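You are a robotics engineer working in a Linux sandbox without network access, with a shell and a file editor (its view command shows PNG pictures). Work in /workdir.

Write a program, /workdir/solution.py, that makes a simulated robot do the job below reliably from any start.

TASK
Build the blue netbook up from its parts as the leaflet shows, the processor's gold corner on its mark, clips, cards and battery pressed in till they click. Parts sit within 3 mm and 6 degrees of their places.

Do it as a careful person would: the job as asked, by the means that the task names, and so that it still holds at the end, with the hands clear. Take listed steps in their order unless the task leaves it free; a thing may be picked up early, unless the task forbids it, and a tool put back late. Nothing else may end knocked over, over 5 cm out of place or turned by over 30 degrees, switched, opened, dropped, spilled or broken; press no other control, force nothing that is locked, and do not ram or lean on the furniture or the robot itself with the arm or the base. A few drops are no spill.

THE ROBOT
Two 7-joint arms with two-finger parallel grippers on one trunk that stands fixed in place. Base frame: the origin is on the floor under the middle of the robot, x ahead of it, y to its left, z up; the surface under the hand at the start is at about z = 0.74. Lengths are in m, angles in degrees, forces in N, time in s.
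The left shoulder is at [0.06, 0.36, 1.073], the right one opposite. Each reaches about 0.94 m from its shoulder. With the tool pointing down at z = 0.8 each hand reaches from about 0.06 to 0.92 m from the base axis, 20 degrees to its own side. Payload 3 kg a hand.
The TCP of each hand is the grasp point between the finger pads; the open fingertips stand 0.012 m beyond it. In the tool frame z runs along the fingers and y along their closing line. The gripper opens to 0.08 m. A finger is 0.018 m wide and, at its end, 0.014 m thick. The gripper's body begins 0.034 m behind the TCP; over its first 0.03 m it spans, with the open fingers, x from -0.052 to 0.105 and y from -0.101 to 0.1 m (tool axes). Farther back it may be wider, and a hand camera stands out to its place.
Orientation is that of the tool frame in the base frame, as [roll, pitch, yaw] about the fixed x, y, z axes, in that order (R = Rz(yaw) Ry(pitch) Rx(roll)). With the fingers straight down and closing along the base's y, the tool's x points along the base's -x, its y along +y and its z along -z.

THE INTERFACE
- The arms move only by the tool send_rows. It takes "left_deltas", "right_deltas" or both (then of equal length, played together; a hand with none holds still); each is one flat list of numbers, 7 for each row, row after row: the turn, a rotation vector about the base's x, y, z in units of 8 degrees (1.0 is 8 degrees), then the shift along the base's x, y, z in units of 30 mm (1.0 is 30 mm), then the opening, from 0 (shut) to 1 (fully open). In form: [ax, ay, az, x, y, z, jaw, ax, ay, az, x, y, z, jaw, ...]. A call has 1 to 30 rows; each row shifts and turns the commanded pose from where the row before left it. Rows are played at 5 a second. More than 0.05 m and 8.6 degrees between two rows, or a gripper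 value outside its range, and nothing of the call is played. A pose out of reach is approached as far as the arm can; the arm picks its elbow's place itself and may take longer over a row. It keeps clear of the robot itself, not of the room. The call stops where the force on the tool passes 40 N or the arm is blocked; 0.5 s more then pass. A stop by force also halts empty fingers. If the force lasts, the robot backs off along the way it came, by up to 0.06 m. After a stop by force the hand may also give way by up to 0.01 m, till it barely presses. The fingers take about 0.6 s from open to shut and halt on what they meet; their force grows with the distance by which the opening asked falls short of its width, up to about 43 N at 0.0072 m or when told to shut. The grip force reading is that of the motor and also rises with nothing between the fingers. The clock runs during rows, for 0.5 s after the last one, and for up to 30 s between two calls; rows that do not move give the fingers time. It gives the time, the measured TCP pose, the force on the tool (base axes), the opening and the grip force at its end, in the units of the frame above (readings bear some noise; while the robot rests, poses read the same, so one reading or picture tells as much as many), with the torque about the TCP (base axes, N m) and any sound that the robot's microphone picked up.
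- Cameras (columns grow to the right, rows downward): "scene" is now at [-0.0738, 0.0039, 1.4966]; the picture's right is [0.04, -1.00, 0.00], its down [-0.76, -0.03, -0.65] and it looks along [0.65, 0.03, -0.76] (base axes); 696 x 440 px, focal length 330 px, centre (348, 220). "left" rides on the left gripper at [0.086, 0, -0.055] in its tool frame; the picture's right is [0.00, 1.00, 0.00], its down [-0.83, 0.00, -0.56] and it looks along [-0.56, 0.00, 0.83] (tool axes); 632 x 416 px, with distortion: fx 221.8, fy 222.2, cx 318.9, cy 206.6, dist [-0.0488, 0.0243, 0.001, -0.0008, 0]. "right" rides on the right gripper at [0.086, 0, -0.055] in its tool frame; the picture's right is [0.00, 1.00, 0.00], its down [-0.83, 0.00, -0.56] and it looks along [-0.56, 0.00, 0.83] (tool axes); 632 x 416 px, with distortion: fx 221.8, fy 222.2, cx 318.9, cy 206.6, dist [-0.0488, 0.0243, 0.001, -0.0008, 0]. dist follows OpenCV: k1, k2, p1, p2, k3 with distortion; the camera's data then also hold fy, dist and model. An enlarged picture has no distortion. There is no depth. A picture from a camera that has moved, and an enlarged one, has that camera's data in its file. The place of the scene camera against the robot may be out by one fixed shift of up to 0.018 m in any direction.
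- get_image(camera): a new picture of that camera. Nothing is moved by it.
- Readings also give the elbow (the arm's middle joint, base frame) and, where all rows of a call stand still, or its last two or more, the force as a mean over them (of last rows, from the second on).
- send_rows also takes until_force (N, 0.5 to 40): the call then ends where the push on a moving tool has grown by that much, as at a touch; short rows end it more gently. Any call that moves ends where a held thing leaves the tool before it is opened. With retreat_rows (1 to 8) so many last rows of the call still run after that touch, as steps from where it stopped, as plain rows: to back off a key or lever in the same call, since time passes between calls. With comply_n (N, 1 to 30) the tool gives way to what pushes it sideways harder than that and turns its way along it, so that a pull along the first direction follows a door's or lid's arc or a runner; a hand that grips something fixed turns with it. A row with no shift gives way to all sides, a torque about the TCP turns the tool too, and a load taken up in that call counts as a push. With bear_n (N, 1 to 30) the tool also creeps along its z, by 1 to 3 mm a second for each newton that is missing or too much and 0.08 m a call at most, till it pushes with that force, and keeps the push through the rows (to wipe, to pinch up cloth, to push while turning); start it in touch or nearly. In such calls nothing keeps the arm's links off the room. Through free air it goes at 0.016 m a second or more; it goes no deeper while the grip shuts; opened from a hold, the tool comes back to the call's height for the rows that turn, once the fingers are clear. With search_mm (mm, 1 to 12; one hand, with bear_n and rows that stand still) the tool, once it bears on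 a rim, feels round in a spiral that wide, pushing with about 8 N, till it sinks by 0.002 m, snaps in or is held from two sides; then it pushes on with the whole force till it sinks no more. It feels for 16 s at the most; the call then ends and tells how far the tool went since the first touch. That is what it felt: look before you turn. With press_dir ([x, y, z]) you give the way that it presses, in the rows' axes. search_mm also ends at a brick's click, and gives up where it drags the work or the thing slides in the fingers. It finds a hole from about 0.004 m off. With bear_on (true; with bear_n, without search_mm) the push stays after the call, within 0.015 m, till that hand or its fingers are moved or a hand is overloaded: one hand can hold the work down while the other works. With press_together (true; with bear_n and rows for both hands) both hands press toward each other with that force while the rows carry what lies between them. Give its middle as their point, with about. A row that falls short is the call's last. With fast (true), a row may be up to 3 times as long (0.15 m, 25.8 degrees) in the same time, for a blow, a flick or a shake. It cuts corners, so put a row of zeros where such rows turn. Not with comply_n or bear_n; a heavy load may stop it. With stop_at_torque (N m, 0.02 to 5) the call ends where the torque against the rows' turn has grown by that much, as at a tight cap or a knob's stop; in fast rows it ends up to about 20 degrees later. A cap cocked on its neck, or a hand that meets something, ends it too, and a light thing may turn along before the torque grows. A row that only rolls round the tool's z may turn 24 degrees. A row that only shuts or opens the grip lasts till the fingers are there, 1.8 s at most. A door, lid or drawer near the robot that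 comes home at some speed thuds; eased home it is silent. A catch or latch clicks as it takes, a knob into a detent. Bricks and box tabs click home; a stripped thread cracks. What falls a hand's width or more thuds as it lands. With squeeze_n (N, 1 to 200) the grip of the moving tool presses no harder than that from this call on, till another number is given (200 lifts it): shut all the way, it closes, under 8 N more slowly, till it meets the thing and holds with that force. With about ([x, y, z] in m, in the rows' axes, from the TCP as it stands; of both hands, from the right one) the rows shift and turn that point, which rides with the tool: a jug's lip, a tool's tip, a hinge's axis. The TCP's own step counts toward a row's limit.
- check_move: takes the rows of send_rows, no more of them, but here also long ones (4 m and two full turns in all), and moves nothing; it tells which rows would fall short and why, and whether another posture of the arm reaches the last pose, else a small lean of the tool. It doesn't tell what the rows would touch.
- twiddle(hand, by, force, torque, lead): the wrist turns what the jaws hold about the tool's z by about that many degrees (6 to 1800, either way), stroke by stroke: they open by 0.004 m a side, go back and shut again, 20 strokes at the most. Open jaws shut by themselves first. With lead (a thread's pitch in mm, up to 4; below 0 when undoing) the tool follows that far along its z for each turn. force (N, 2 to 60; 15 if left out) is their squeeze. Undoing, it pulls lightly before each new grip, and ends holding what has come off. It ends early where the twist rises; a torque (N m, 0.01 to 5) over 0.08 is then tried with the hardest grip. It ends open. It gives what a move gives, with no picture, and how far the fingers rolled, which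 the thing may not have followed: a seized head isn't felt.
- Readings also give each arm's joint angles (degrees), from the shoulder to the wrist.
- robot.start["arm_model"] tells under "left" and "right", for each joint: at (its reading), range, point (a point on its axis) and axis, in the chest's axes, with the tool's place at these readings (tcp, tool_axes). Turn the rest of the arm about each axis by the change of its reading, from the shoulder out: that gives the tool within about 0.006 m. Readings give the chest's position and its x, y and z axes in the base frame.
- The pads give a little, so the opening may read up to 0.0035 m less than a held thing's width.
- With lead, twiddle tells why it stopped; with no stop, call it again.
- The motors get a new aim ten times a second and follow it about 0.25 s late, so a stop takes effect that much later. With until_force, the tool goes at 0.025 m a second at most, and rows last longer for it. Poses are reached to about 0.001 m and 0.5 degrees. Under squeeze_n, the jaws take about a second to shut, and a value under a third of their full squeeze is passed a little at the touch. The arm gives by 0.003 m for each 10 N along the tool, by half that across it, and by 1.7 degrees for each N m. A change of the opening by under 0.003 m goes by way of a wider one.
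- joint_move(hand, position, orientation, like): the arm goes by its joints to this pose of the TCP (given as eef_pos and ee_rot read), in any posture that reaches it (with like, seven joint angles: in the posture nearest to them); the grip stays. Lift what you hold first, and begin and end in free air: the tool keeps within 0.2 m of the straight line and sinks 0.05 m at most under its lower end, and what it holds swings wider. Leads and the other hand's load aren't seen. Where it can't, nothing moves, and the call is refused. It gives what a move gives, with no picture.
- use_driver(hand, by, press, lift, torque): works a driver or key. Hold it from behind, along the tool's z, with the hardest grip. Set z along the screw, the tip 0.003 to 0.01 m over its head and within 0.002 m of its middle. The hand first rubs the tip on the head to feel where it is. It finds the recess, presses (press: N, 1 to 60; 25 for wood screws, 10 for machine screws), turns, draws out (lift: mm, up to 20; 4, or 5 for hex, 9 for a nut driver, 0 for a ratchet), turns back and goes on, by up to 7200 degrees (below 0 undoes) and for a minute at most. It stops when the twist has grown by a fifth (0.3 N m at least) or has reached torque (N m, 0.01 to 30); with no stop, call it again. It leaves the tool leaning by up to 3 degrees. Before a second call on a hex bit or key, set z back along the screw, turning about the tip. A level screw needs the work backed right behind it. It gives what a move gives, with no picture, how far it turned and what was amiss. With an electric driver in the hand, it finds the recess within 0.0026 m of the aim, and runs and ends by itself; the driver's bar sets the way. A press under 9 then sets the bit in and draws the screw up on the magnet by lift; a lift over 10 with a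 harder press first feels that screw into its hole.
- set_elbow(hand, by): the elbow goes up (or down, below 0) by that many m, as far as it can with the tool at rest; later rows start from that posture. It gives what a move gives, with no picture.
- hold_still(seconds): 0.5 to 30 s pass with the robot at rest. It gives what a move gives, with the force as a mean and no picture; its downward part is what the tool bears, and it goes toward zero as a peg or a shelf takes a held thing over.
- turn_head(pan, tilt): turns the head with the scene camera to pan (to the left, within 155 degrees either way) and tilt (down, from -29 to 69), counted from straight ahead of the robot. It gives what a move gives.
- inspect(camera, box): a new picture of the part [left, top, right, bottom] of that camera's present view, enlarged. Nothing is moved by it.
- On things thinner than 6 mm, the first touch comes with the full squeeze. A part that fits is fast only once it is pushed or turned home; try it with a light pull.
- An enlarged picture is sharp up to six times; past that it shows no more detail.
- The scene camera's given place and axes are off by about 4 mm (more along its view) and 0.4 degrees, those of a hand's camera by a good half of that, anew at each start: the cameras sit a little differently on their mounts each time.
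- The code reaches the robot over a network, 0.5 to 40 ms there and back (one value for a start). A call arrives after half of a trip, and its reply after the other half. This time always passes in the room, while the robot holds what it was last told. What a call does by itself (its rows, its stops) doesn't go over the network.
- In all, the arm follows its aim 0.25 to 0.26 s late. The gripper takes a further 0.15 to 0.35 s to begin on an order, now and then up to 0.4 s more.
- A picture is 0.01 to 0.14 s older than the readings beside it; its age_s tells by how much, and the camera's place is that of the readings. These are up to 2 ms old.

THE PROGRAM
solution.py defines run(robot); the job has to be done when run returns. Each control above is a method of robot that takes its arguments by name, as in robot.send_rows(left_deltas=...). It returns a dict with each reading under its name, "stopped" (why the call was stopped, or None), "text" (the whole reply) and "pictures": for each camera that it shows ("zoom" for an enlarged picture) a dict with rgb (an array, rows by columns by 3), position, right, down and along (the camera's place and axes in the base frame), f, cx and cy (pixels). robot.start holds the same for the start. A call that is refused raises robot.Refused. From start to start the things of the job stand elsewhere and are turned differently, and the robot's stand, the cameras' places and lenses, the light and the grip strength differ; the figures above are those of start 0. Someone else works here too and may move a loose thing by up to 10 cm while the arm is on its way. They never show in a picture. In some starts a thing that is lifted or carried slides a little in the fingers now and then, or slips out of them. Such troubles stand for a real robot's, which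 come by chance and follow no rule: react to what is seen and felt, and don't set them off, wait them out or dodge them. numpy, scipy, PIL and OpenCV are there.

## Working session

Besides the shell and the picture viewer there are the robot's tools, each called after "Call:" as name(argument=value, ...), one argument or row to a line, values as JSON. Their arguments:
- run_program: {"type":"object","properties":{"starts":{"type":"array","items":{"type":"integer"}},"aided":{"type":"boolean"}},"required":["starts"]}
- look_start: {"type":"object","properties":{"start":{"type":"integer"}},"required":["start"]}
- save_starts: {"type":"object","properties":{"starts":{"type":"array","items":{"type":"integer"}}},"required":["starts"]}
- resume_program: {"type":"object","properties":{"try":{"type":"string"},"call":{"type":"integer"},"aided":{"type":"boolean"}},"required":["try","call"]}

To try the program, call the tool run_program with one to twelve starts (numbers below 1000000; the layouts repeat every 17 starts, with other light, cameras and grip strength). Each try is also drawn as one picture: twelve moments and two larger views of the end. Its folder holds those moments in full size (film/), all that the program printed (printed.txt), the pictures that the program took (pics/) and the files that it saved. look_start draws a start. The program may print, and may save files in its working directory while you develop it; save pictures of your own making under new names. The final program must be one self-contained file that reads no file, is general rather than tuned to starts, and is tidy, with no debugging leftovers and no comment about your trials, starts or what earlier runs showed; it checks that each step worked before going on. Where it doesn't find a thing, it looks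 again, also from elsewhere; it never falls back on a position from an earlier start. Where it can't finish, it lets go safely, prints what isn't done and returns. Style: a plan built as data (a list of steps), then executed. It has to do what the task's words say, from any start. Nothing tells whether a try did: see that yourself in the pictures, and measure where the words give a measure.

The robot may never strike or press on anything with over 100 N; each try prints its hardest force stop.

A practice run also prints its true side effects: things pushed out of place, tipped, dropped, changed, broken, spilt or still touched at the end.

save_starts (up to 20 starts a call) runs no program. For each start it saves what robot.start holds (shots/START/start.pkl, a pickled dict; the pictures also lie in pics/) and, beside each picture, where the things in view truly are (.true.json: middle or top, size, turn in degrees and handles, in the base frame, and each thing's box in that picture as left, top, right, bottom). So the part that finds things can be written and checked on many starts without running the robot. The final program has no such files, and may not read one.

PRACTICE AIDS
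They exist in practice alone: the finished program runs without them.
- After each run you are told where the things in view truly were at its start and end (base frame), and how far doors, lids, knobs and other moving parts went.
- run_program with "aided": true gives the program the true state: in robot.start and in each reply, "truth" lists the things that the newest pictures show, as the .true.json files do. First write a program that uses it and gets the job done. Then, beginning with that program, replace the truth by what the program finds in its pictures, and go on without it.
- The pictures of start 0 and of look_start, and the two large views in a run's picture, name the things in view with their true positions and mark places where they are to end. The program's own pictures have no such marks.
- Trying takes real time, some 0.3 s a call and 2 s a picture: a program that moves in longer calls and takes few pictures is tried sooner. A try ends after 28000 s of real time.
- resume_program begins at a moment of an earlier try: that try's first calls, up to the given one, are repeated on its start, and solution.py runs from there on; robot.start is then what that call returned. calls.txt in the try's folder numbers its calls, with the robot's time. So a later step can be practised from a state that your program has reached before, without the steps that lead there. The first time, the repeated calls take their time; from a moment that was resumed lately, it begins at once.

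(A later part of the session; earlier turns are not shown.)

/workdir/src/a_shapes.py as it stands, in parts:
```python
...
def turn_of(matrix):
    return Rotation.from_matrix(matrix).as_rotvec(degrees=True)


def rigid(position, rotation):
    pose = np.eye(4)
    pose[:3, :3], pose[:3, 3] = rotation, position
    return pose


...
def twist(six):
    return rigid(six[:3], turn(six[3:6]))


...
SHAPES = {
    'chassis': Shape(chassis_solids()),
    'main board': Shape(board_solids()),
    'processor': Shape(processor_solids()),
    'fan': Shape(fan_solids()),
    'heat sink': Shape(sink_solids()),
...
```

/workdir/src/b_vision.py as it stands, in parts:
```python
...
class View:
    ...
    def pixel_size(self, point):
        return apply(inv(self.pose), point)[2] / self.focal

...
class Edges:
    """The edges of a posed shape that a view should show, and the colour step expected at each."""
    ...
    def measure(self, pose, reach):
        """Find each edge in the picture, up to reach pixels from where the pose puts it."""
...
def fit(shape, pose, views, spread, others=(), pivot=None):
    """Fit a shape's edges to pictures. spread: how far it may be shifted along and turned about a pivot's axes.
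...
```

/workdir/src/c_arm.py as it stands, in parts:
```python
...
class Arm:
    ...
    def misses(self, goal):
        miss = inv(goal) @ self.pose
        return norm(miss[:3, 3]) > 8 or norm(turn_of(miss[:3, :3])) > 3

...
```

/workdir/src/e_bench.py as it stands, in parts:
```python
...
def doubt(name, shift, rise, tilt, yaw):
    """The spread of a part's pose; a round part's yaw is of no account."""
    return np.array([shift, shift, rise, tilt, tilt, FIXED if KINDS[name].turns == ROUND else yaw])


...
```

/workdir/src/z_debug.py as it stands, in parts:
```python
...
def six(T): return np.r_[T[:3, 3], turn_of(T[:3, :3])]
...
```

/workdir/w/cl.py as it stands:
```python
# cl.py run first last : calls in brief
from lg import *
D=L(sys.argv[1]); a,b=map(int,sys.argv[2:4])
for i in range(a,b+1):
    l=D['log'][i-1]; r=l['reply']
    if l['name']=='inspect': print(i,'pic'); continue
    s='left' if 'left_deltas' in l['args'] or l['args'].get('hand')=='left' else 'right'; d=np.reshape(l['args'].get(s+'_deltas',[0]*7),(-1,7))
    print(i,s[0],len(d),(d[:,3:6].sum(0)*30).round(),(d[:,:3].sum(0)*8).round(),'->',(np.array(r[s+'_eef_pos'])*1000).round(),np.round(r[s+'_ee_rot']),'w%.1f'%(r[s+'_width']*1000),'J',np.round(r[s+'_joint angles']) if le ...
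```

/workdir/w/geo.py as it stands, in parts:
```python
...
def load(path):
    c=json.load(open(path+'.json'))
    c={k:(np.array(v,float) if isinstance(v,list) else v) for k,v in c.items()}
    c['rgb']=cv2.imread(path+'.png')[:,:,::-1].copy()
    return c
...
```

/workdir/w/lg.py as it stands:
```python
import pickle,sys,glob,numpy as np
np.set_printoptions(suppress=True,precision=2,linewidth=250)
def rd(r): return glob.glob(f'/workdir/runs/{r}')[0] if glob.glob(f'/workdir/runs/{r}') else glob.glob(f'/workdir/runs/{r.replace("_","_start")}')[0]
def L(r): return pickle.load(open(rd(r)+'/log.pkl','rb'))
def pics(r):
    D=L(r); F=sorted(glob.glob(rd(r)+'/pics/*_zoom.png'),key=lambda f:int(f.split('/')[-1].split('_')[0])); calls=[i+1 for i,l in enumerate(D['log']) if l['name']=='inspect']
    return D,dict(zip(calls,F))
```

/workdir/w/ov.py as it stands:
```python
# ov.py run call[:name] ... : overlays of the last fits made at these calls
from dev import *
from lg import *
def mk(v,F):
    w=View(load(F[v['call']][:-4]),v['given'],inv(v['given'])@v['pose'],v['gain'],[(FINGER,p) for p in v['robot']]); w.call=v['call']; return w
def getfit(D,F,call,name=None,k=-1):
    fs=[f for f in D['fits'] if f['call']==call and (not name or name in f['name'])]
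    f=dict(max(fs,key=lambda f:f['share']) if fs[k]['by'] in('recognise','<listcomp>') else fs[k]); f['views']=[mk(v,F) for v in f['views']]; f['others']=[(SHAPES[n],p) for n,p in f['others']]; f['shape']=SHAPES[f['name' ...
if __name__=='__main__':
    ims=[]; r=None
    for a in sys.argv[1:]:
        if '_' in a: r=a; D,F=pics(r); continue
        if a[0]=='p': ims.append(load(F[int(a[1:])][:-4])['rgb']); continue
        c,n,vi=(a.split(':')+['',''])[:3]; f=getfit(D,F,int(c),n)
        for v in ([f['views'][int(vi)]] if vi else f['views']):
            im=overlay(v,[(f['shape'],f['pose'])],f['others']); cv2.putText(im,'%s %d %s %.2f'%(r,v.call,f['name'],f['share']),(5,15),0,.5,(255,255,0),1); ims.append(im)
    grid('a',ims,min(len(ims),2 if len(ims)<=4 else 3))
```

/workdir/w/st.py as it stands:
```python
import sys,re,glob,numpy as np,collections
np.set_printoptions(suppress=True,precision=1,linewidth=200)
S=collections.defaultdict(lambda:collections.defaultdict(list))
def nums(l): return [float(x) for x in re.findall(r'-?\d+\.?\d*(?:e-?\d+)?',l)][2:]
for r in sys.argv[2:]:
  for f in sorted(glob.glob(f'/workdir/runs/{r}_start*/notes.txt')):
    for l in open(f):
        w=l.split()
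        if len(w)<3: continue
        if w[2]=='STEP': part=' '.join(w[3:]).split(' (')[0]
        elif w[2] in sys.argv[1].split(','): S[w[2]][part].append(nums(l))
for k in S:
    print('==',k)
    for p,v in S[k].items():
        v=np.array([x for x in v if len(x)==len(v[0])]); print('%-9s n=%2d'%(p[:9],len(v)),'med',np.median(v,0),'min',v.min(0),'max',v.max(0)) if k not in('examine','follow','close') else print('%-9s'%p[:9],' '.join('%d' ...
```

```bash
cd /workdir/w; for r in 0 2 3 6 10 14; do echo "== $r"; grep -B6 "wasn't gripped" ../runs/012_start$r/notes.txt | tr -s ' ' | sed 's/\[ /[/g; s/ \]/]/g' | cut -c1-150; done; python3 st.py grip 012
```

```text
== 0
== 2
== 3
== 6
 42 57 seen processor 1.49 [607. -196. 752. 0. 0. -88.]
 46 93 examine main board right 0.92 [475.5 -111.48 -0.15 -0.14 -0.43 179.34] 0.29
 46 93 move left 2.39 (0, 0, -1, 0, 56) 0.00 1.39 0
 50 103 three [475.55 -111.46 -0.12 -0.03 -0.41 179.34]
 50 103 close 0.89 [-0.09 -0.04 -0.06] 0.00
 53 108 grip False -20.70 [0.05 1.33 2.6 0.2 -0.1 0.12] [-0.3 0.6 2.1]
 55 111 SETBACK the main board wasn't gripped
== 10
 345 529 STEP wireless card (101, 35, 20)
 349 536 examine wireless card right 0.69 [668.01 -382.17 13.6 -1.33 1.47 -86.15] 1.80
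 349 536 move right 0.71 (0, 0, 0.3, 0, 22) 0.00 0 0.70
 351 541 three [668.02 -382.17 13.61 -1.29 1.49 -86.13]
 351 541 close 0.49 [-1.01 0.04 -0.03] 13.61
 355 547 grip False -21.90 [-0.36 0.68 0.72 -0.22 0.11 0.17] [-0.5 1. 2.5]
 357 550 SETBACK the wireless card wasn't gripped
== 14
== grip
main boar n= 7 med [-1.2  0.1  0.6  0.   0.  -0.1  0.1 -0.1  0.5  0.4] min [-20.7  -1.1  -0.3  -0.8  -0.1  -0.2  -0.1  -0.5  -0.7  -0.5] max [-0.6  1.1  1.3  2.6  0.5  0.1  0.3  0.5  0.8  2.1]
processor n= 6 med [-0.9  0.3  0.2  0.   0.1 -0.1  0.1 -0.6  0.2 -0.2] min [-1.1 -0.  -1.1 -1.4 -0.1 -0.3 -0.2 -1.  -1.5 -1.1] max [-0.7  1.9  0.8  0.4  0.2  0.2  0.2  0.6  0.8  0.2]
fan       n=11 med [-0.9 -0.3  0.2 -0.1  0.  -0.1 -0.  -0.1  0.1  0.3] min [-1.2 -1.  -1.  -2.4 -0.4 -0.3 -0.5 -0.6 -1.1 -0.7] max [-0.3  0.3  1.4  0.9  0.2  0.1  0.2  0.5  0.6  1.1]
heat sink n= 6 med [ 0.2 -0.1 -0.4  0.7  0.1  0.1  0.1 -0.1 -0.1 -0.2] min [ 0.1 -0.7 -0.7  0.  -0.3 -0.2 -0.2 -0.3 -1.1 -0.6] max [0.4 0.5 0.6 1.7 0.3 0.3 0.2 0.4 0.6 0.9]
clip      n=10 med [-0.9  0.1  0.  -0.4 -0.1  0.1  0.  -0.3  0.   0.2] min [-1.1 -0.4 -1.4 -1.  -0.3 -0.4 -0.1 -1.2 -0.4 -0.9] max [-0.5  0.9  0.9  1.5  0.1  0.2  0.2  1.1  0.7  2.8]
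memory mo n=13 med [-1.   0.1  0.1  0.1  0.   0.   0.1  0.1 -0.1 -0.1] min [-1.2 -0.9 -1.  -1.4 -0.5 -0.2 -0.3 -0.4 -0.8 -1.4] max [-0.6  1.1  0.9  1.1  0.3  0.2  0.2  0.8  0.5  0.9]
wireless  n= 6 med [-0.9 -0.8  0.1  0.   0.  -0.1  0.1 -0.6  0.4  0.5] min [-21.9  -1.2  -0.9  -0.4  -0.3  -0.1  -0.1  -1.   -0.2   0. ] max [-0.7  0.   0.9  0.7  0.2  0.3  0.2  0.   1.2  2.5]
storage c n= 5 med [-0.9 -0.4  0.  -0.3  0.   0.1 -0.1 -0.3 -0.2  0.1] min [-1.  -0.9 -0.2 -1.7 -0.2 -0.1 -0.2 -0.9 -0.8 -0.6] max [-0.8  0.2  0.7  0.4  0.3  0.3  0.2  0.   0.3  0.7]
clock cel n= 7 med [-1.3 -0.1 -0.1  0.1  0.1  0.1 -0.1  0.  -0.3  0.3] min [-1.5 -0.6 -1.3 -1.3  0.  -0.3 -0.3 -0.5 -0.6 -0.6] max [-1.1  0.6  1.2  0.7  0.2  0.2  0.2  0.6  0.1  0.8]
USB board n=10 med [-0.9  0.1 -0.2  0.7 -0.   0.  -0.1  0.1 -0.2  0. ] min [-2.1 -1.3 -1.  -1.3 -0.5 -0.1 -0.6 -0.8 -1.2 -0.5] max [-0.7  0.8  0.8  1.8  0.2  0.3  0.1  0.6  0.5  2.7]
speaker   n= 7 med [-0.9 -0.  -0.   0.   0.   0.1  0.1  0.   0.  -0.7] min [-1.2 -0.4 -0.9 -0.5 -0.2 -0.4 -0.1 -0.5 -1.  -1.1] max [-0.7  0.6  0.7  1.1  0.1  0.3  0.2  0.5  0.5 -0.1]
battery   n= 3 med [-0.5 -0.1 -0.1  0.3 -0.   0.1 -0.1  0.1  0.4  0. ] min [-0.5 -1.1 -0.3 -0.6 -0.1 -0.2 -0.2 -0.5  0.1  0. ] max [-0.2  0.2  0.3  1.5  0.2  0.1  0.3  0.2  0.4  0.5]
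```

```bash
cd /workdir/w; awk '/STEP clip \(-26/,/STEP memory/' ../runs/012_start14/notes.txt | tr -s ' ' | sed 's/\[ /[/g; s/ \]/]/g' | cut -c1-140 | grep -v "follow\|seen"
```

```text
 431 816 STEP clip (-26, 0, 8.7)
 436 829 examine clip right 0.89 [684.2 -175.37 -0.64 1.18 -1.58 -0.] 1.97
 436 829 move right 0.09 (0, 0, 1, 0, 12) 0.00 0.07 0
 439 832 three [684.21 -175.37 -0.65 1.21 -1.62 -0.]
 439 832 close 0.81 [-0.14 0.01 0.] 0.00
 442 837 grip False -0.80 [0.31 -1.21 -0.8 -0.3 0. 0.] [-0.5 0.7 0.3]
 447 842 in hand 0.50 [0.01 -0.08 -0.18 0.01 -0.97 -0.]
 450 844 in hand 0.72 [0.01 -0.01 -0.13 0.04 -1.16 -0.]
 453 849 lower 0 [-0.36 0.77 1.66 0.02 0.04 0.18] [0.7 1.3 0.4] 0
 454 850 lower 0 [-0.33 0.37 0.26 0.02 0.04 0.18] [0.5 0.5 -0.7] 1
 456 853 STEP clip (26, 0, 8.7)
 462 864 examine clip right 0.43 [533.33 -436.72 1.71 -0.58 0.82 0.] 1.01
 467 872 seek clip 1.88 [534. -437. 739. 1. 4. 0.]
 474 883 examine clip right 0.92 [534.67 -436.92 -0.42 -1.53 -0.49 0.05] 1.60
 474 883 drag right 30.00 [-20. 34.64 0.]
 479 896 touch [-33.83 -0.46 -20.44 -0.13 0.04 0.21] [-0.8 0.3 0.9] 1
 480 898 slid [2.38 -0.61 -4.28 -0.18 0.14 0.13] [0.8 -2.5 4.7] 1
 486 905 examine clip right 0.00 [514.67 -402.28 -0.42 -1.53 -0.49 0.05] 1.60
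 490 911 seek clip 1.93 [534. -437. 740. -1. 3. -0.]
 497 922 examine clip right 0.84 [534.72 -437.08 -0.62 -1.74 -0.92 0.05] 1.97
 497 922 drag right 30.00 [-20. 34.64 0.]
 502 935 touch [-34.98 0.05 -20.15 0.15 0.13 0.26] [-0.7 -0.7 -0.3] 1
 503 937 slid [0.25 0.07 -5.46 0.11 0.23 0.] [1.9 -5.1 8.8] 1
 509 944 examine clip right 0.00 [514.72 -402.44 -0.62 -1.74 -0.92 0.05] 1.97
 513 950 seek clip 1.94 [533. -435. 740. 0. 2. -0.]
 520 962 examine clip right 0.89 [533.25 -435.31 -0.5 -1.55 -0.74 0.03] 1.72
 520 962 drag right 30.00 [-20. 34.64 0.]
 524 974 touch [-30.2 -19.78 -17.63 0.1 0.25 0.27] [-0.5 -0.5 0.] 1
 525 976 slid [0.2 0.01 -2.53 -0. 0.25 0.27] [0.4 -0.7 0.5] 1
 531 983 examine clip right 0.00 [513.25 -400.67 -0.5 -1.55 -0.74 0.03] 1.72
 535 989 seek clip 1.94 [526. -421. 740. -1. 3. -0.]
 539 997 examine clip right 0.86 [525.83 -421.08 -0.19 -0.98 0.48 0.02] 1.09
 539 997 drag right 22.00 [-34.64 20. 0.]
 545 1010 touch [-19.38 -34.35 -6.94 -0.11 -0.08 -0.02] [0.3 -0.1 0.8] 1
 546 1012 slid [-0.18 0.39 -0.65 -0.33 -0.18 -0.2] [0. 0.7 0.7] 1
 552 1019 examine clip right 0.41 [499.49 -406.96 2.36 1.42 0.36 0.01] 1.47
 556 1025 seek clip 1.92 [501. -407. 740. -2. 3. 0.]
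 560 1034 examine clip right 0.90 [500.99 -407.38 -0.43 -2.02 -0.67 0.07] 2.13
 560 1034 move right 0.02 (0, 0, 1, 0, 12) 0.00 0 0
 563 1038 three [500.99 -407.35 -0.24 -2.13 -0.82 0.07]
 563 1038 close 0.88 [-0.11 0.01 0.] -0.00
 567 1043 grip False -0.80 [0.73 -0.05 0.3 0. 0. 0.23] [-0.6 -0.1 0.2]
 572 1051 in hand 0.59 [0.03 -0.11 -0.01 0.04 -0.29 -0.]
 575 1054 in hand 0.71 [0.03 -0.07 -0.05 0.01 -1.07 -0.]
 579 1061 lower 0 [0.39 -1.07 0.54 0.1 0.12 0.06] [-0.4 0.6 -0.6] 2
 581 1064 STEP memory module (-70, 6, 4)
```

```bash
cd /workdir/w; python3 cl.py 012_14 476 481;  python3 cl.py 012_14 543 547; python3 - <<'E'
from lg import *
D=L('012_14')
for c in (479,480,546): print(D['log'][c-1]['reply']['text'][:420].replace('\n',' | '),'\n')
E
grep -h -A2 " drag " ../runs/012_start{6,10}/notes.txt | tr -s ' '; python3 ov.py 012_14 p465 p467 p472 p474
```

```text
476 r 18 [-17.   7.  -0.] [-44.  14. 118.] -> [ 534. -431.  846.] [180. -32. -60.] w0.0 J    
477 r 4 [  0.  -1. -79.] [-0. -0.  0.] -> [ 534. -433.  768.] [180. -32. -60.] w0.0 J    
478 r 1 [0. 1. 0.] [0. 0. 0.] -> [ 534. -432.  768.] [180. -32. -60.] w0.0 J    
479 r 12 [  0.   0. -12.] [0. 0. 0.] -> [ 535. -432.  760.] [180. -32. -60.] w0.0 J  stopped in row 9 (right hand): the force on the tool changed by as muc  
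480 r 8 [-20.  35.   0.] [0. 0. 0.] -> [ 515. -397.  755.] [180. -32. -60.] w0.0 J    
481 r 3 [ 0.  0. 30.] [0. 0. 0.] -> [ 514. -397.  783.] [180. -32. -60.] w0.0 J    
543 r 1 [1. 1. 0.] [0. 0. 0.] -> [ 527. -422.  767.] [180. -23. -90.] w0.0 J    
544 r 1 [-1.  0.  0.] [0. 0. 0.] -> [ 527. -422.  767.] [180. -23. -90.] w0.0 J    
545 r 12 [  0.   0. -12.] [0. 0. 0.] -> [ 526. -423.  761.] [180. -23. -90.] w0.0 J  stopped in row 7 (right hand): the force on the tool changed by as muc  
546 r 8 [-35.  20.   0.] [0. 0. 0.] -> [ 491. -403.  760.] [180. -23. -90.] w0.0 J    
547 r 3 [ 0.  0. 30.] [0. 0. 0.] -> [ 490. -403.  789.] [180. -23. -90.] w0.0 J    
time_s: 895.5 | left_eef_pos: [0.3335, 0.5004, 1.0027] | left_ee_rot: [-179.9, 0.2, 179.6] | left_contact_force: [-1.0, -0.3, -0.1] | left_moment: [-0.01, 0.02, -0.01] | left_width: 0.0133 | left_grip_force: 0.1 | left_joint angles: [21.2, -57.7, -49.5, 162.8, -43.2, 69.3, 6.9] | left_elbow: [-0.1412, 0.5031, 1.2869] | right_eef_pos: [0.5347, -0.4315, 0.7605] | right_ee_rot: [179.6, -31.6, -59.5] | right_contact_force: [-0.8, 0.3, 0.9] | ri 

time_s: 897.7 | left_eef_pos: [0.3334, 0.5004, 1.0027] | left_ee_rot: [-179.9, 0.2, 179.6] | left_contact_force: [1.2, 1.2, -0.8] | left_moment: [0.04, -0.05, 0.03] | left_width: 0.0133 | left_grip_force: 0.1 | left_joint angles: [21.2, -57.7, -49.5, 162.8, -43.2, 69.3, 6.9] | left_elbow: [-0.1412, 0.5031, 1.2869] | right_eef_pos: [0.5151, -0.3974, 0.7553] | right_ee_rot: [179.7, -31.7, -59.6] | right_contact_force: [0.8, -2.5, 4.7] | right 

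time_s: 1011.8 | left_eef_pos: [0.3336, 0.5005, 1.0027] | left_ee_rot: [-179.9, 0.2, 179.6] | left_contact_force: [-0.3, 0.5, 0.1] | left_moment: [-0.03, 0.0, -0.02] | left_width: 0.0133 | left_grip_force: 0.0 | left_joint angles: [20.9, -57.4, -49.2, 162.9, -42.9, 69.1, 6.7] | left_elbow: [-0.1406, 0.5044, 1.2899] | right_eef_pos: [0.4909, -0.4027, 0.7597] | right_ee_rot: [179.9, -22.8, -90.0] | right_contact_force: [0.0, 0.7, 0.7] | right 

 729 1109 drag left 0.00 [-30. 51.96 0. ]
 733 1116 touch [ 55.81 -23.61 1.03 0.05 0.03 -0.18] [-0.1 0.6 0.6] 5
 734 1119 slid [ 0.82 0.79 1.29 0.05 -0.07 -0.18] [ 0.1 -0.1 2.6] 5
--
 615 909 drag left 15.00 [-80. 0. 0.]
 621 919 touch [ 75.15 21.14 -19.51 -0.26 0.05 -0.12] [-1.3 0.1 0.5] 0
 622 923 slid [ 0.83 -0.2 0.32 0.04 -0.25 0.27] [0.2 0.1 4.3] 0Traceback (most recent call last):
  File "/workdir/w/ov.py", line 13, in <module>
    if a[0]=='p': ims.append(load(F[int(a[1:])][:-4])['rgb']); continue
                                  ~^^^^^^^^^^^^
KeyError: 472
```

View /workdir/w/a.png

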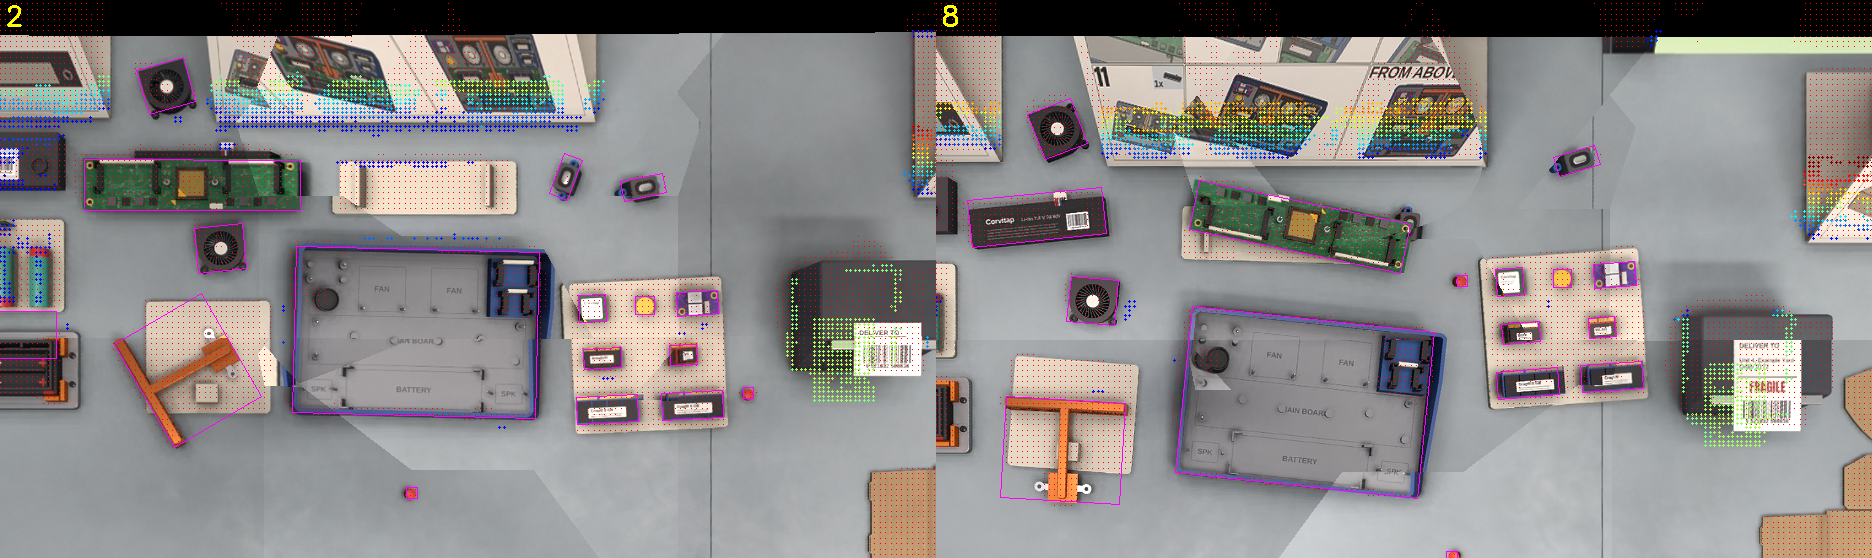

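```bash
cd /workdir/w; python3 ov.py 012_14 p465 p467 p474; python3 - <<'E'
import cv2
a=cv2.imread('a.png'); cv2.imwrite('a.png',a[:416])
E
```

```text
(no output)
```

View /workdir/w/a.png

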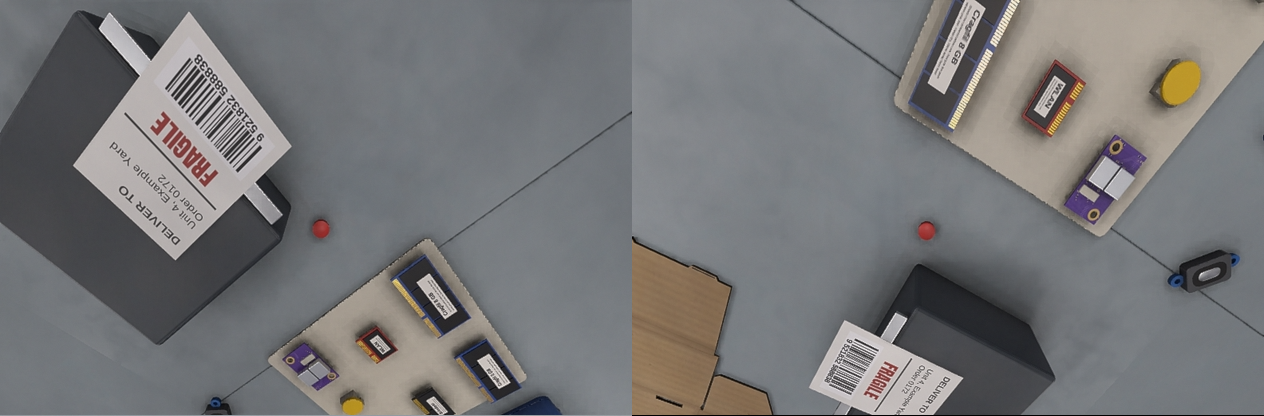

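```bash
cd /workdir/w; python3 st.py examine,close,follow 012; for r in 0 2 3 6 10 14; do grep -E "STEP|examine|close|follow" ../runs/012_start$r/notes.txt | awk -v r=$r '/STEP/{s=$4} !/STEP/{for(i=4;i<=NF;i++) if($i ~ /^[01]\.[0-9][0-9]$/){ if($i<0.56 && $i>0.25) print r,$1,$3,s,$i; break}}'; done | tr '\n' ';'
```

```text
== examine
main boar 74 75 78 82 83 84 84 85 85 86 87 90 med 0.84
processor 63 69 78 85 85 86 94 95 97 98 98 99 med 0.90
fan       54 55 68 70 72 77 78 80 80 80 81 81 med 0.84
heat sink 4 56 62 62 62 65 66 68 71 71 72 74 med 0.66
clip      0 0 0 0 41 43 52 57 62 69 78 84 med 0.81
memory mo 53 61 65 69 74 75 76 76 77 77 83 84 med 0.86
wireless  60 69 77 83 85 87 88 92 93 95 95 med 0.87
storage c 60 63 69 72 73 74 79 84 85 86 med 0.73
clock cel 45 62 66 67 68 68 75 79 82 100 100 100 med 0.75
USB board 50 56 56 57 63 63 71 72 78 78 81 83 med 0.83
speaker   56 69 75 79 79 79 84 84 86 88 91 93 med 0.84
battery   59 68 75 76 79 88 89 90 med 0.78
== close
main boar 71 75 77 77 86 87 89 med 0.77
processor 81 83 84 85 88 90 med 0.84
fan       52 70 77 79 81 81 82 83 84 89 92 med 0.81
heat sink 47 57 64 70 74 74 med 0.67
clip      0 76 77 78 80 81 82 82 88 91 92 med 0.81
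memory mo 69 72 75 78 79 79 79 79 79 80 80 81 med 0.79
wireless  49 80 81 81 83 84 med 0.81
storage c 57 61 64 65 68 med 0.64
clock cel 46 49 50 55 59 74 80 med 0.55
USB board 74 74 74 75 77 78 84 84 84 84 84 84 med 0.84
speaker   71 73 74 74 77 77 78 med 0.74
battery   72 80 85 med 0.80
== follow
main boar 74 75 77 78 79 80 81 82 82 85 85 86 med 0.83
processor 78 78 79 81 81 81 82 87 89 89 90 92 med 0.91
fan       71 72 73 73 75 75 78 80 80 81 81 83 med 0.86
heat sink 62 68 68 70 72 78 79 80 80 80 83 85 med 0.80
clip      79 81 83 86 87 88 91 92 93 93 93 93 med 0.93
memory mo 50 51 53 54 56 61 62 62 62 63 63 68 med 0.82
wireless  48 59 59 60 68 70 72 72 73 75 75 76 med 0.73
storage c 49 57 63 65 67 67 68 70 70 71 71 73 med 0.70
clock cel 38 59 61 66 69 72 76 76 77 77 77 78 med 0.78
USB board 66 76 78 80 81 81 82 84 85 92 92 95 med 0.82
speaker   52 53 59 61 69 69 74 74 77 78 79 79 med 0.78
battery   75 81 88 89 91 91 95 96 med 0.90
0 449 close clock 0.49;2 403 examine fan 0.55;2 411 examine fan 0.54;3 449 close clock 0.55;3 469 follow clock 0.38;6 214 close heat 0.47;10 140 close fan 0.52;10 199 examine clip 0.52;10 351 close wireless 0.49;10 375 follow wireless 0.48;10 412 follow storage 0.49;10 432 examine clock 0.45;10 443 close clock 0.50;10 502 examine USB 0.50;10 528 follow speaker 0.53;10 531 follow speaker 0.52;14 462 examine clip 0.43;14 552 examine clip 0.41;14 603 follow memory 0.50;14 613 follow memory 0.51;14 618 follow memory 0.53;14 626 follow memory 0.54;14 698 examine memory 0.53;14 862 close clock 0.46;
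```

```bash
cd /workdir/w; python3 ov.py 012_0 449:cell 012_3 469:chassis:0 012_10 432:cell:0 351:wire 502:USB:0 012_14 603:chassis:0 462:clip:0 012_6 214:heat 012_10 375:chassis:0
```

```text
(no output)
```

View /workdir/w/a.png

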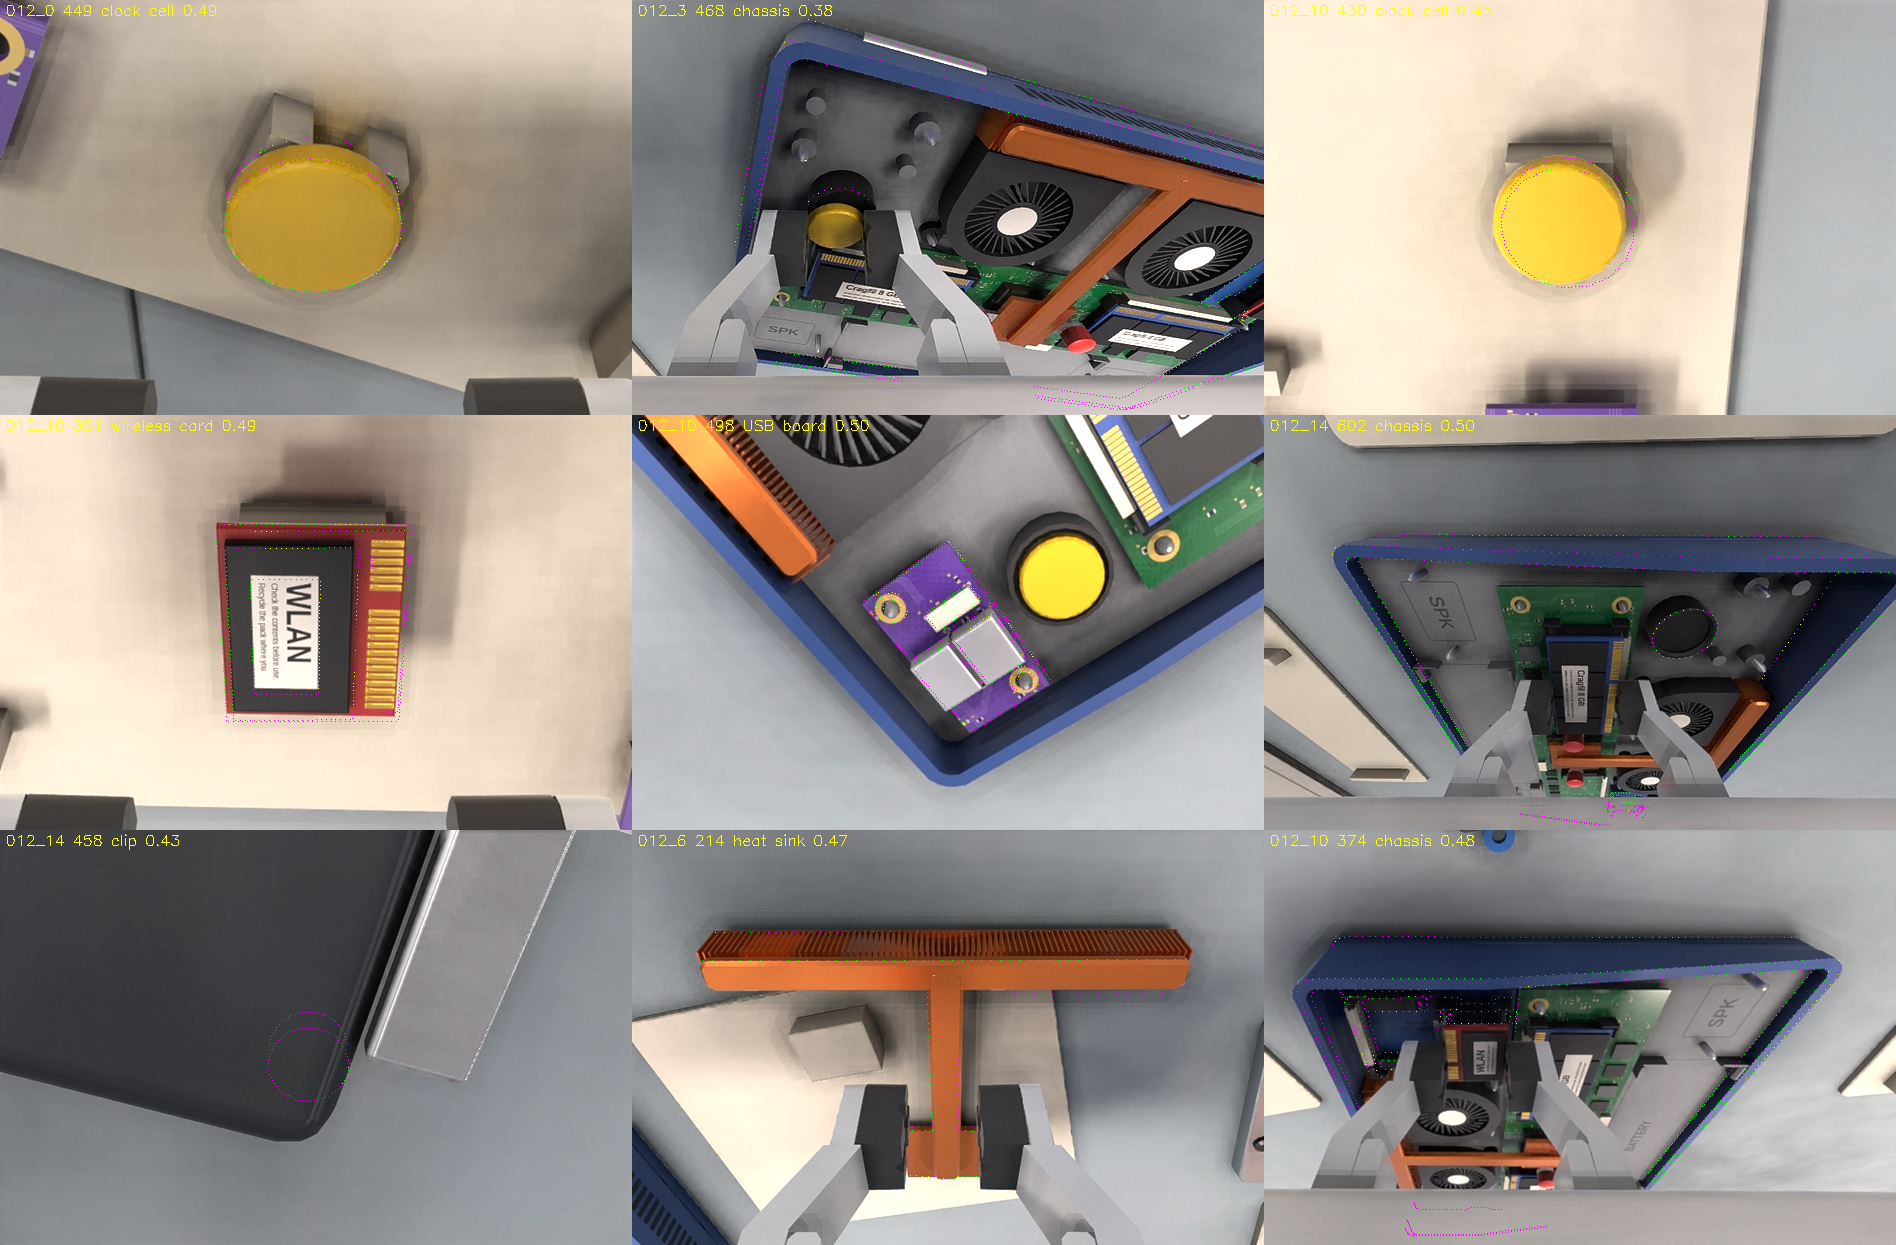

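```bash
cd /workdir/w; export OMP_NUM_THREADS=1; grep -h tuned ../runs/012_start*/notes.txt | tr -s ' '; cat > t19.py <<'E'
# bundle check of the mounts
from ov import *
def side_of(D,call): return D['log'][call-1]['args']['camera']
def groups(r,side,maxn=14):
    D,F=pics(r); G=[]
    for f in D['fits']:
        if f['by']=='take' and len(f['views'])==3 and f['share']>.4 and all(side_of(D,v['call'])==side for v in f['views']) and f['name'] not in('clip','heat sink'):
            vs=[mk(v,F) for v in f['views']]; shape=SHAPES[f['name']]; oth=[(SHAPES[n],p) for n,p in f['others']]; es=[]
            for v in vs:
                p,s=fit(shape,f['pose'],[v],doubt(f['name'],1.5,2,.3,1),oth)
                e=Edges(shape,p,v,oth)
                if s>.5 and len(e.points)>20: e.measure(p,2); e.weights*=np.abs(e.misses(p))<1.5; e.k=v.pixel_size(p[:3,3])*np.sqrt(20/e.weights.sum()); es.append(e)
            if len(es)==3: G.append((f['name'],f['pose'],es))
    return G[:maxn]
if __name__=='__main__':
 for r in sys.argv[1:]:
  for side in ('left','right'):
    G=groups(r,side)
    if len(G)<3: continue
    m0=inv(G[0][2][0].view.given)@G[0][2][0].view.pose
    def res(p,free):
        m=m0@twist(p[:6]*free)
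        return np.concatenate([e.k*e.weights*e.misses(P@twist(p[6+6*i:12+6*i]),e.view.given@m) for i,(n,P,es) in enumerate(G) for e in es]+[p[:3]*.02,p[3:6]*.3,p[6:]*.01])
    out=[]
    for free in (0,1):
        s=least_squares(res,np.zeros(6+6*len(G)),args=(free,),method='lm'); out.append(s)
    z=lambda s:np.array([(P@twist(s.x[6+6*i:12+6*i]))[2,3]-740 for i,(n,P,es) in enumerate(G)]).round(1)
    print(r,side,len(G),'cost %.2f -> %.2f'%(out[0].cost,out[1].cost),'change',out[1].x[:6],'total',six(m0@twist(out[1].x[:6])))
    print('   z',z(out[0]),'\n   ->',z(out[1]))
E
time python3 t19.py 012_10 012_6 012_14 012_0 012_3
```

```text
 21 23 tuned left 0.34 [ 2.05 0.89 0.98 -0.14 0.03 0.12] [ 514.42 105.57 740. -0. -0. -150.81]
 42 54 tuned right 0.32 [-0.1 -1.3 0.77 0.14 -0.1 -0.07] [ 514.53 105.42 740. 0.01 0. -150.86]
 21 25 tuned left 0.55 [-1.78 -1.08 6.09 -0.09 0.15 -0.08] [566.92 -89.63 740. -0.01 0. -6.76]
 42 57 tuned right 0.40 [ 0.75 1.07 -3.79 -0.13 -0.15 -0.06] [567.04 -89.49 740. -0. 0. -6.72]
 21 26 tuned left 0.32 [-3.28 1.13 2.33 -0.03 -0.06 0.08] [560.9 -44.64 740. -0. 0. 90.17]
 42 59 tuned right 0.34 [-1.49 1.07 -0.57 0.09 -0.11 0.08] [560.85 -44.89 740. 0. -0. 90.14]
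 21 25 tuned left 0.38 [ 1.09 -0.06 0.83 0.02 -0.21 0.1 ] [630.74 57.96 740. 0. -0. -91.41]
 42 58 tuned right 0.40 [-1.69 2.76 5.37 0.06 -0.31 -0.03] [630.77 57.85 740. 0. 0. -91.43]
 21 25 tuned left 0.38 [-2.31 -1.94 -0.87 -0.08 0.11 -0.14] [538.76 35.13 740. 0. 0. 159.2 ]
 42 56 tuned right 0.36 [-1.13 -0.4 -1.11 0.01 0.03 0.05] [539.09 35.37 740. -0. 0.01 159.16]
 21 26 tuned left 0.36 [ 0.97 -3.62 -6.62 0.12 0.04 0.01] [553.01 61.3 740. 0. -0. 1.14]
 42 57 tuned right 0.37 [ 1.28 2.01 -0.13 -0.15 0. -0.03] [552.98 61.13 740. -0. 0. 1.13]
012_10 right 11 cost 66.46 -> 28.24 change [ 1.27 -1.24  1.49  0.17 -0.27  0.02] total [ 2.02 -0.17 -2.3   0.04 -0.43 -0.03]
   z [10.6 11.9 10.6 11.4 12.4 11.7 11.7 11.  12.3  1.9  1.1] 
   -> [ 8.5  8.9  7.7  8.3  9.1  8.8  8.5  8.2  9.7 -1.3 -1.9]
012_6 left 4 cost 6.43 -> 5.66 change [ 0.    1.27 -1.13  0.15 -0.04  0.32] total [ 0.97 -2.35 -7.74  0.27 -0.    0.33]
   z [-0.4 -0.5 17.3 -0. ] 
   -> [ 1.2  1.  18.7  1.3]
012_6 right 9 cost 14.56 -> 9.49 change [-0.24  0.51 -0.13  0.05 -0.    0.32] total [ 1.03  2.53 -0.27 -0.1   0.    0.29]
   z [-0.3 10.8 11.  10.8 10.6 10.8 -0.2 -0.3 -0.2] 
   -> [ 0.2 11.5 11.3 11.4 11.4 11.6  0.6  0.4  0.4]
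012_14 left 3 cost 2.78 -> 2.47 change [ 0.1   0.5  -0.29  0.05 -0.   -0.17] total [-3.19  1.63  2.05  0.01 -0.07 -0.08]
   z [-0.3 -0.2 -0.2] 
   -> [0.4 0.4 0.4]
012_14 right 12 cost 8.82 -> 7.45 change [ 0.52 -0.39  0.82 -0.02 -0.17  0.12] total [-0.97  0.68  0.24  0.07 -0.29  0.2 ]
   z [10.7 10.6 10.3  7.1 -0.7 10.8 10.8 10.6 10.8 -0.6 -0.5 -0.5] 
   -> [10.1 10.   9.6  6.5 -1.2 10.1 10.2 10.  10.2 -1.2 -1.1 -1. ]
012_0 right 12 cost 7.59 -> 5.28 change [ 0.21 -0.05 -0.15 -0.17  0.   -0.14] total [ 0.12 -1.35  0.62 -0.04 -0.09 -0.21]
   z [10.5 10.7 -0.  -0.2 -0.3 -0.1 -0.3 -0.2 -0.2 -0.6 -0.  -0.1] 
   -> [11.2 11.7  0.9  0.5  0.4  0.6  0.4  0.5  0.5  0.1  0.6  0.6]
012_3 right 8 cost 7.94 -> 6.77 change [-0.28  0.22 -0.75 -0.09  0.06 -0.01] total [-1.41 -0.18 -1.86 -0.08  0.09  0.04]
   z [ 8.2 11.4 11.1 11.1 11.  10.8 10.9  0.1] 
   -> [ 9.1 12.2 11.9 11.9 11.8 11.6 11.8  0.9]
real	1m43.266s
user	1m41.563s
sys	0m1.263s
```

```bash
cd /workdir/w; export OMP_NUM_THREADS=1; cat > t20.py <<'E'
from t19 import *
import json
for r in sys.argv[1:]:
    D,F=pics(r); vs={v['call']:v for f in D['fits'] for v in f['views']}
    for side in ('left','right'):
        d=[];ag=[]
        for c,v in vs.items():
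            if side_of(D,c)!=side: continue
            j=json.load(open(F[c][:-4]+'.json')); R=np.stack([j[a] for a in ('right','down','along')],1)
            u,_,w=np.linalg.svd(R); P=rigid(np.array(j['position'])*1000,u@w); d.append(six(inv(v['given'])@P)); ag.append(j.get('age_s',np.nan))
        d=np.array(d); print(r,side,len(d),'mean',d.mean(0),'sd',d.std(0),'max',abs(d).max(0),'age',np.nanmin(ag),np.nanmax(ag))
print(j, D['log'][c-1]['reply'])
E
python3 t20.py 012_10 012_14 2>&1 | cut -c1-900
cat > t21.py <<'E'
from t19 import *
for r,side in (('012_10','right'),('012_6','right'),('012_14','right')):
    G=groups(r,side); m0=inv(G[0][2][0].view.given)@G[0][2][0].view.pose
    def res(p,free):
        q=p[:7]*free; m=m0@twist(q[:6]); o=[]
        for i,(n,P,es) in enumerate(G):
            for e in es:
                f=e.view.focal; e.view.focal=f*(1+q[6]/100); o.append(e.k*e.weights*e.misses(P@twist(p[7+6*i:13+6*i]),e.view.given@m)); e.view.focal=f
        return np.concatenate(o+[p[:3]*.02,p[3:6]*.3,p[6:]*.01])
    s=least_squares(res,np.zeros(7+6*len(G)),args=(np.ones(7),),method='lm')
    print(r,'%.1f'%s.cost,s.x[:7],six(m0@twist(s.x[:6])),np.array([(P@twist(s.x[7+6*i:13+6*i]))[2,3]-740 for i,(n,P,es) in enumerate(G)]).round(1))
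E
python3 t21.py
```

```text
012_10 left 57 mean [-0.17 -0.52 -0.47  0.06  0.01  0.07] sd [0.5  0.52 0.33 0.05 0.05 0.04] max [1.38 1.36 1.02 0.16 0.13 0.16] age 0.083 0.116
012_10 right 168 mean [ 0.05 -0.05 -0.3   0.04 -0.01  0.04] sd [0.24 0.24 0.22 0.06 0.05 0.04] max [0.89 0.79 1.12 0.21 0.12 0.12] age 0.081 0.114
012_14 left 99 mean [-0.8   0.02 -0.05 -0.02  0.01  0.05] sd [0.63 0.46 0.38 0.1  0.07 0.07] max [2.24 1.35 1.17 0.42 0.19 0.28] age 0.02 0.053
012_14 right 236 mean [-0.3  -0.29  0.05  0.03  0.02  0.06] sd [0.28 0.22 0.24 0.06 0.05 0.05] max [0.98 0.98 1.09 0.18 0.23 0.23] age 0.024 0.057
{'position': [0.5641, 0.0143, 0.9049], 'right': [-0.5751, 0.818, -0.0021], 'down': [0.6771, 0.4775, 0.5599], 'along': [0.459, 0.3207, -0.8286], 'f': 225.6, 'cx': 329.0, 'cy': 215.4, 'age_s': 0.049} {'stopped': None, 'text': '1.41 times; it has an f, cx and cy of its own', '1.41 times; it has an f, cx and cy of its own': ''}
012_10 28.2 [ 1.26 -1.11  0.75  0.21 -0.27  0.02  0.48] [ 2.   -0.03 -3.04  0.08 -0.42 -0.04] [ 8.5  8.9  7.7  8.3  9.2  8.8  8.5  8.3  9.8 -1.2 -1.8]
012_6 9.5 [-0.26  0.52 -0.49  0.06  0.    0.31  0.25] [ 1.01  2.54 -0.62 -0.09  0.01  0.28] [ 0.2 11.4 11.3 11.4 11.3 11.5  0.6  0.3  0.3]
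012_14 7.5 [ 0.52 -0.39  0.95 -0.02 -0.17  0.12 -0.09] [-0.97  0.68  0.38  0.07 -0.29  0.2 ] [10.1 10.   9.6  6.5 -1.2 10.1 10.2 10.  10.2 -1.2 -1.1 -1. ]
```

```bash
cd /workdir/w; export OMP_NUM_THREADS=1; cat > t20.py <<'E'
from t19 import *
import json
r=sys.argv[1]; D,F=pics(r); vs={v['call']:v for f in D['fits'] for v in f['views']}
n=0
for c in sorted(vs):
    if not int(sys.argv[2])<=c<=int(sys.argv[3]): continue
    v=vs[c]; j=json.load(open(F[c][:-4]+'.json')); R=np.stack([j[a] for a in ('right','down','along')],1)
    u,_,w=np.linalg.svd(R); P=rigid(np.array(j['position'])*1000,u@w); l=D['log'][c-2]; s=side_of(D,c)
    rows=np.reshape(l['args'].get(s+'_deltas',[0]*7),(-1,7))[-1]
    print(c,s[0],(P-v['given'])[:3,3],turn_of(P[:3,:3]@v['given'][:3,:3].T),'last row',(rows[3:6]*30).round(),(rows[:3]*8).round(1),j['age_s'])
E
python3 t20.py 012_10 335 445
```

```text
337 r [0.02 0.15 0.15] [-0.01 -0.07 -0.04] last row [ 1. -1.  7.] [-0.   0.  -6.9] 0.082
338 r [-0.08  0.05  0.05] [-0.01 -0.07 -0.01] last row [0 0 0] [0 0 0] 0.089
340 r [ 0.08 -0.2   0.6 ] [-0.05  0.03 -0.08] last row [ 0.  1. -0.] [-0.  -0.   7.3] 0.102
341 r [ 0.08 -0.1   0.6 ] [-0.05  0.02 -0.11] last row [0 0 0] [0 0 0] 0.099
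347 r [0.15 0.05 0.1 ] [-0.01 -0.14 -0.02] last row [  3. -27.   4.] [-0.2  0.  -7.4] 0.114
349 r [-0.09  0.01  0.3 ] [-0.03  0.01 -0.1 ] last row [1. 1. 0.] [ 0.  -0.   7.3] 0.084
351 r [0.43 0.21 0.16] [ 0.05 -0.03 -0.1 ] last row [-1. -0. -3.] [-0.2  0.2 -7.2] 0.087
359 r [ 0.16 -0.21  0.25] [ 0.08 -0.13  0.  ] last row [ 0.  4. 17.] [-0.1 -1.  -5.5] 0.098
361 r [0.12 0.17 0.1 ] [ 0.05 -0.02 -0.06] last row [-1. -0.  0.] [-0. -0.  7.] 0.088
364 r [ 0.32 -0.37  0.31] [-0.09 -0.05 -0.01] last row [-0. -2. -2.] [ 0.3  0.  -0.2] 0.081
371 r [ 0.49 -0.33  0.1 ] [ 0.01 -0.1  -0.04] last row [ 1. 29.  0.] [ 0.  -0.   7.4] 0.113
372 r [ 0.39 -0.43  0.  ] [ 0.05 -0.07 -0.06] last row [0 0 0] [0 0 0] 0.087
374 r [ 0.3  -0.27  0.4 ] [-0.02 -0.09 -0.03] last row [-0. -0. -4.] [-0.1  0.1 -0. ] 0.09
375 r [0.3  0.23 0.6 ] [-0.07 -0.1  -0.01] last row [0 0 0] [0 0 0] 0.097
383 r [ 0.47 -0.44  0.2 ] [-0.07 -0.11 -0.03] last row [-2.  2.  9.] [-0.1  0.  -6.6] 0.106
384 r [ 0.57 -0.44  0.3 ] [-0.07 -0.11 -0.01] last row [0 0 0] [0 0 0] 0.103
386 r [-0.01 -0.2  -0.  ] [-0.04 -0.04 -0.07] last row [ 2. -0. -0.] [-0.   0.  -7.3] 0.111
387 r [-0.01 -0.3  -0.  ] [-0.05 -0.04 -0.05] last row [0 0 0] [0 0 0] 0.094
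396 r [-0.01  0.17 -0.1 ] [ 0.01 -0.09 -0.05] last row [ -1. -24.   4.] [ 0.2 -0.  -7.4] 0.089
398 r [0.17 0.18 0.2 ] [-0.03 -0.06 -0.07] last row [ 1.  1. -0.] [-0.   0.   7.3] 0.102
401 r [ 0.38 -0.57  0.39] [-0.12 -0.04 -0.02] last row [ 0. -1. -3.] [ 0.3  0.1 -0.1] 0.087
408 r [ 0.65 -0.07  0.1 ] [-0.09 -0.09 -0.08] last row [ 1. 24. -0.] [ 0.1 -0.1  7.3] 0.082
409 r [ 0.85 -0.37 -0.1 ] [-0.06 -0.07 -0.11] last row [0 0 0] [0 0 0] 0.089
411 r [ 0.66 -0.1   0.37] [-0.08 -0.17 -0.02] last row [-0.  0. -5.] [-0.1 -0.3  0. ] 0.094
412 r [ 0.76 -0.1   0.57] [-0.08 -0.18 -0.01] last row [0 0 0] [0 0 0] 0.11
419 r [ 0.19 -0.48  0.25] [-0.09 -0.06 -0.04] last row [-2.  2.  9.] [-0.   0.2 -6.1] 0.097
420 r [ 0.19 -0.38  0.35] [-0.08 -0.06 -0.01] last row [0 0 0] [0 0 0] 0.103
422 r [-0.15  0.01  0.35] [-0.05 -0.01 -0.06] last row [ 1. -0. -0.] [ 0.  -0.  -7.3] 0.107
423 r [-0.05  0.01  0.45] [-0.05 -0.01 -0.01] last row [0 0 0] [0 0 0] 0.091
430 r [0.86 0.06 0.3 ] [ 0.08 -0.05 -0.03] last row [  4. -29.   3.] [-0.   0.1 -7.4] 0.113
432 r [-0.32 -0.03  0.15] [-0.03 -0.04 -0.03] last row [ 1.  2. -0.] [-0.  -0.   7.3] 0.097
434 r [-0.07 -0.47  0.2 ] [-0.05 -0.04 -0.03] last row [-2.  0. 15.] [0.  0.  6.8] 0.104
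436 r [ 0.04 -0.05  0.05] [ 0.1  -0.06 -0.07] last row [ 0. -1. -0.] [ 0.  -0.  -7.3] 0.088
438 r [0.25 0.17 0.2 ] [ 0.02 -0.09  0.01] last row [ -1.  -1. -15.] [ 0.   0.  -6.8] 0.082
440 r [ 0.26 -0.3   0.1 ] [ 0.02 -0.   -0.04] last row [ 1.  2. -0.] [-0.   0.   7.3] 0.096
443 r [0.14 0.22 0.09] [ 0.1  -0.09  0.01] last row [-1.  0. -3.] [-0.2  0.1  0.4] 0.084
```

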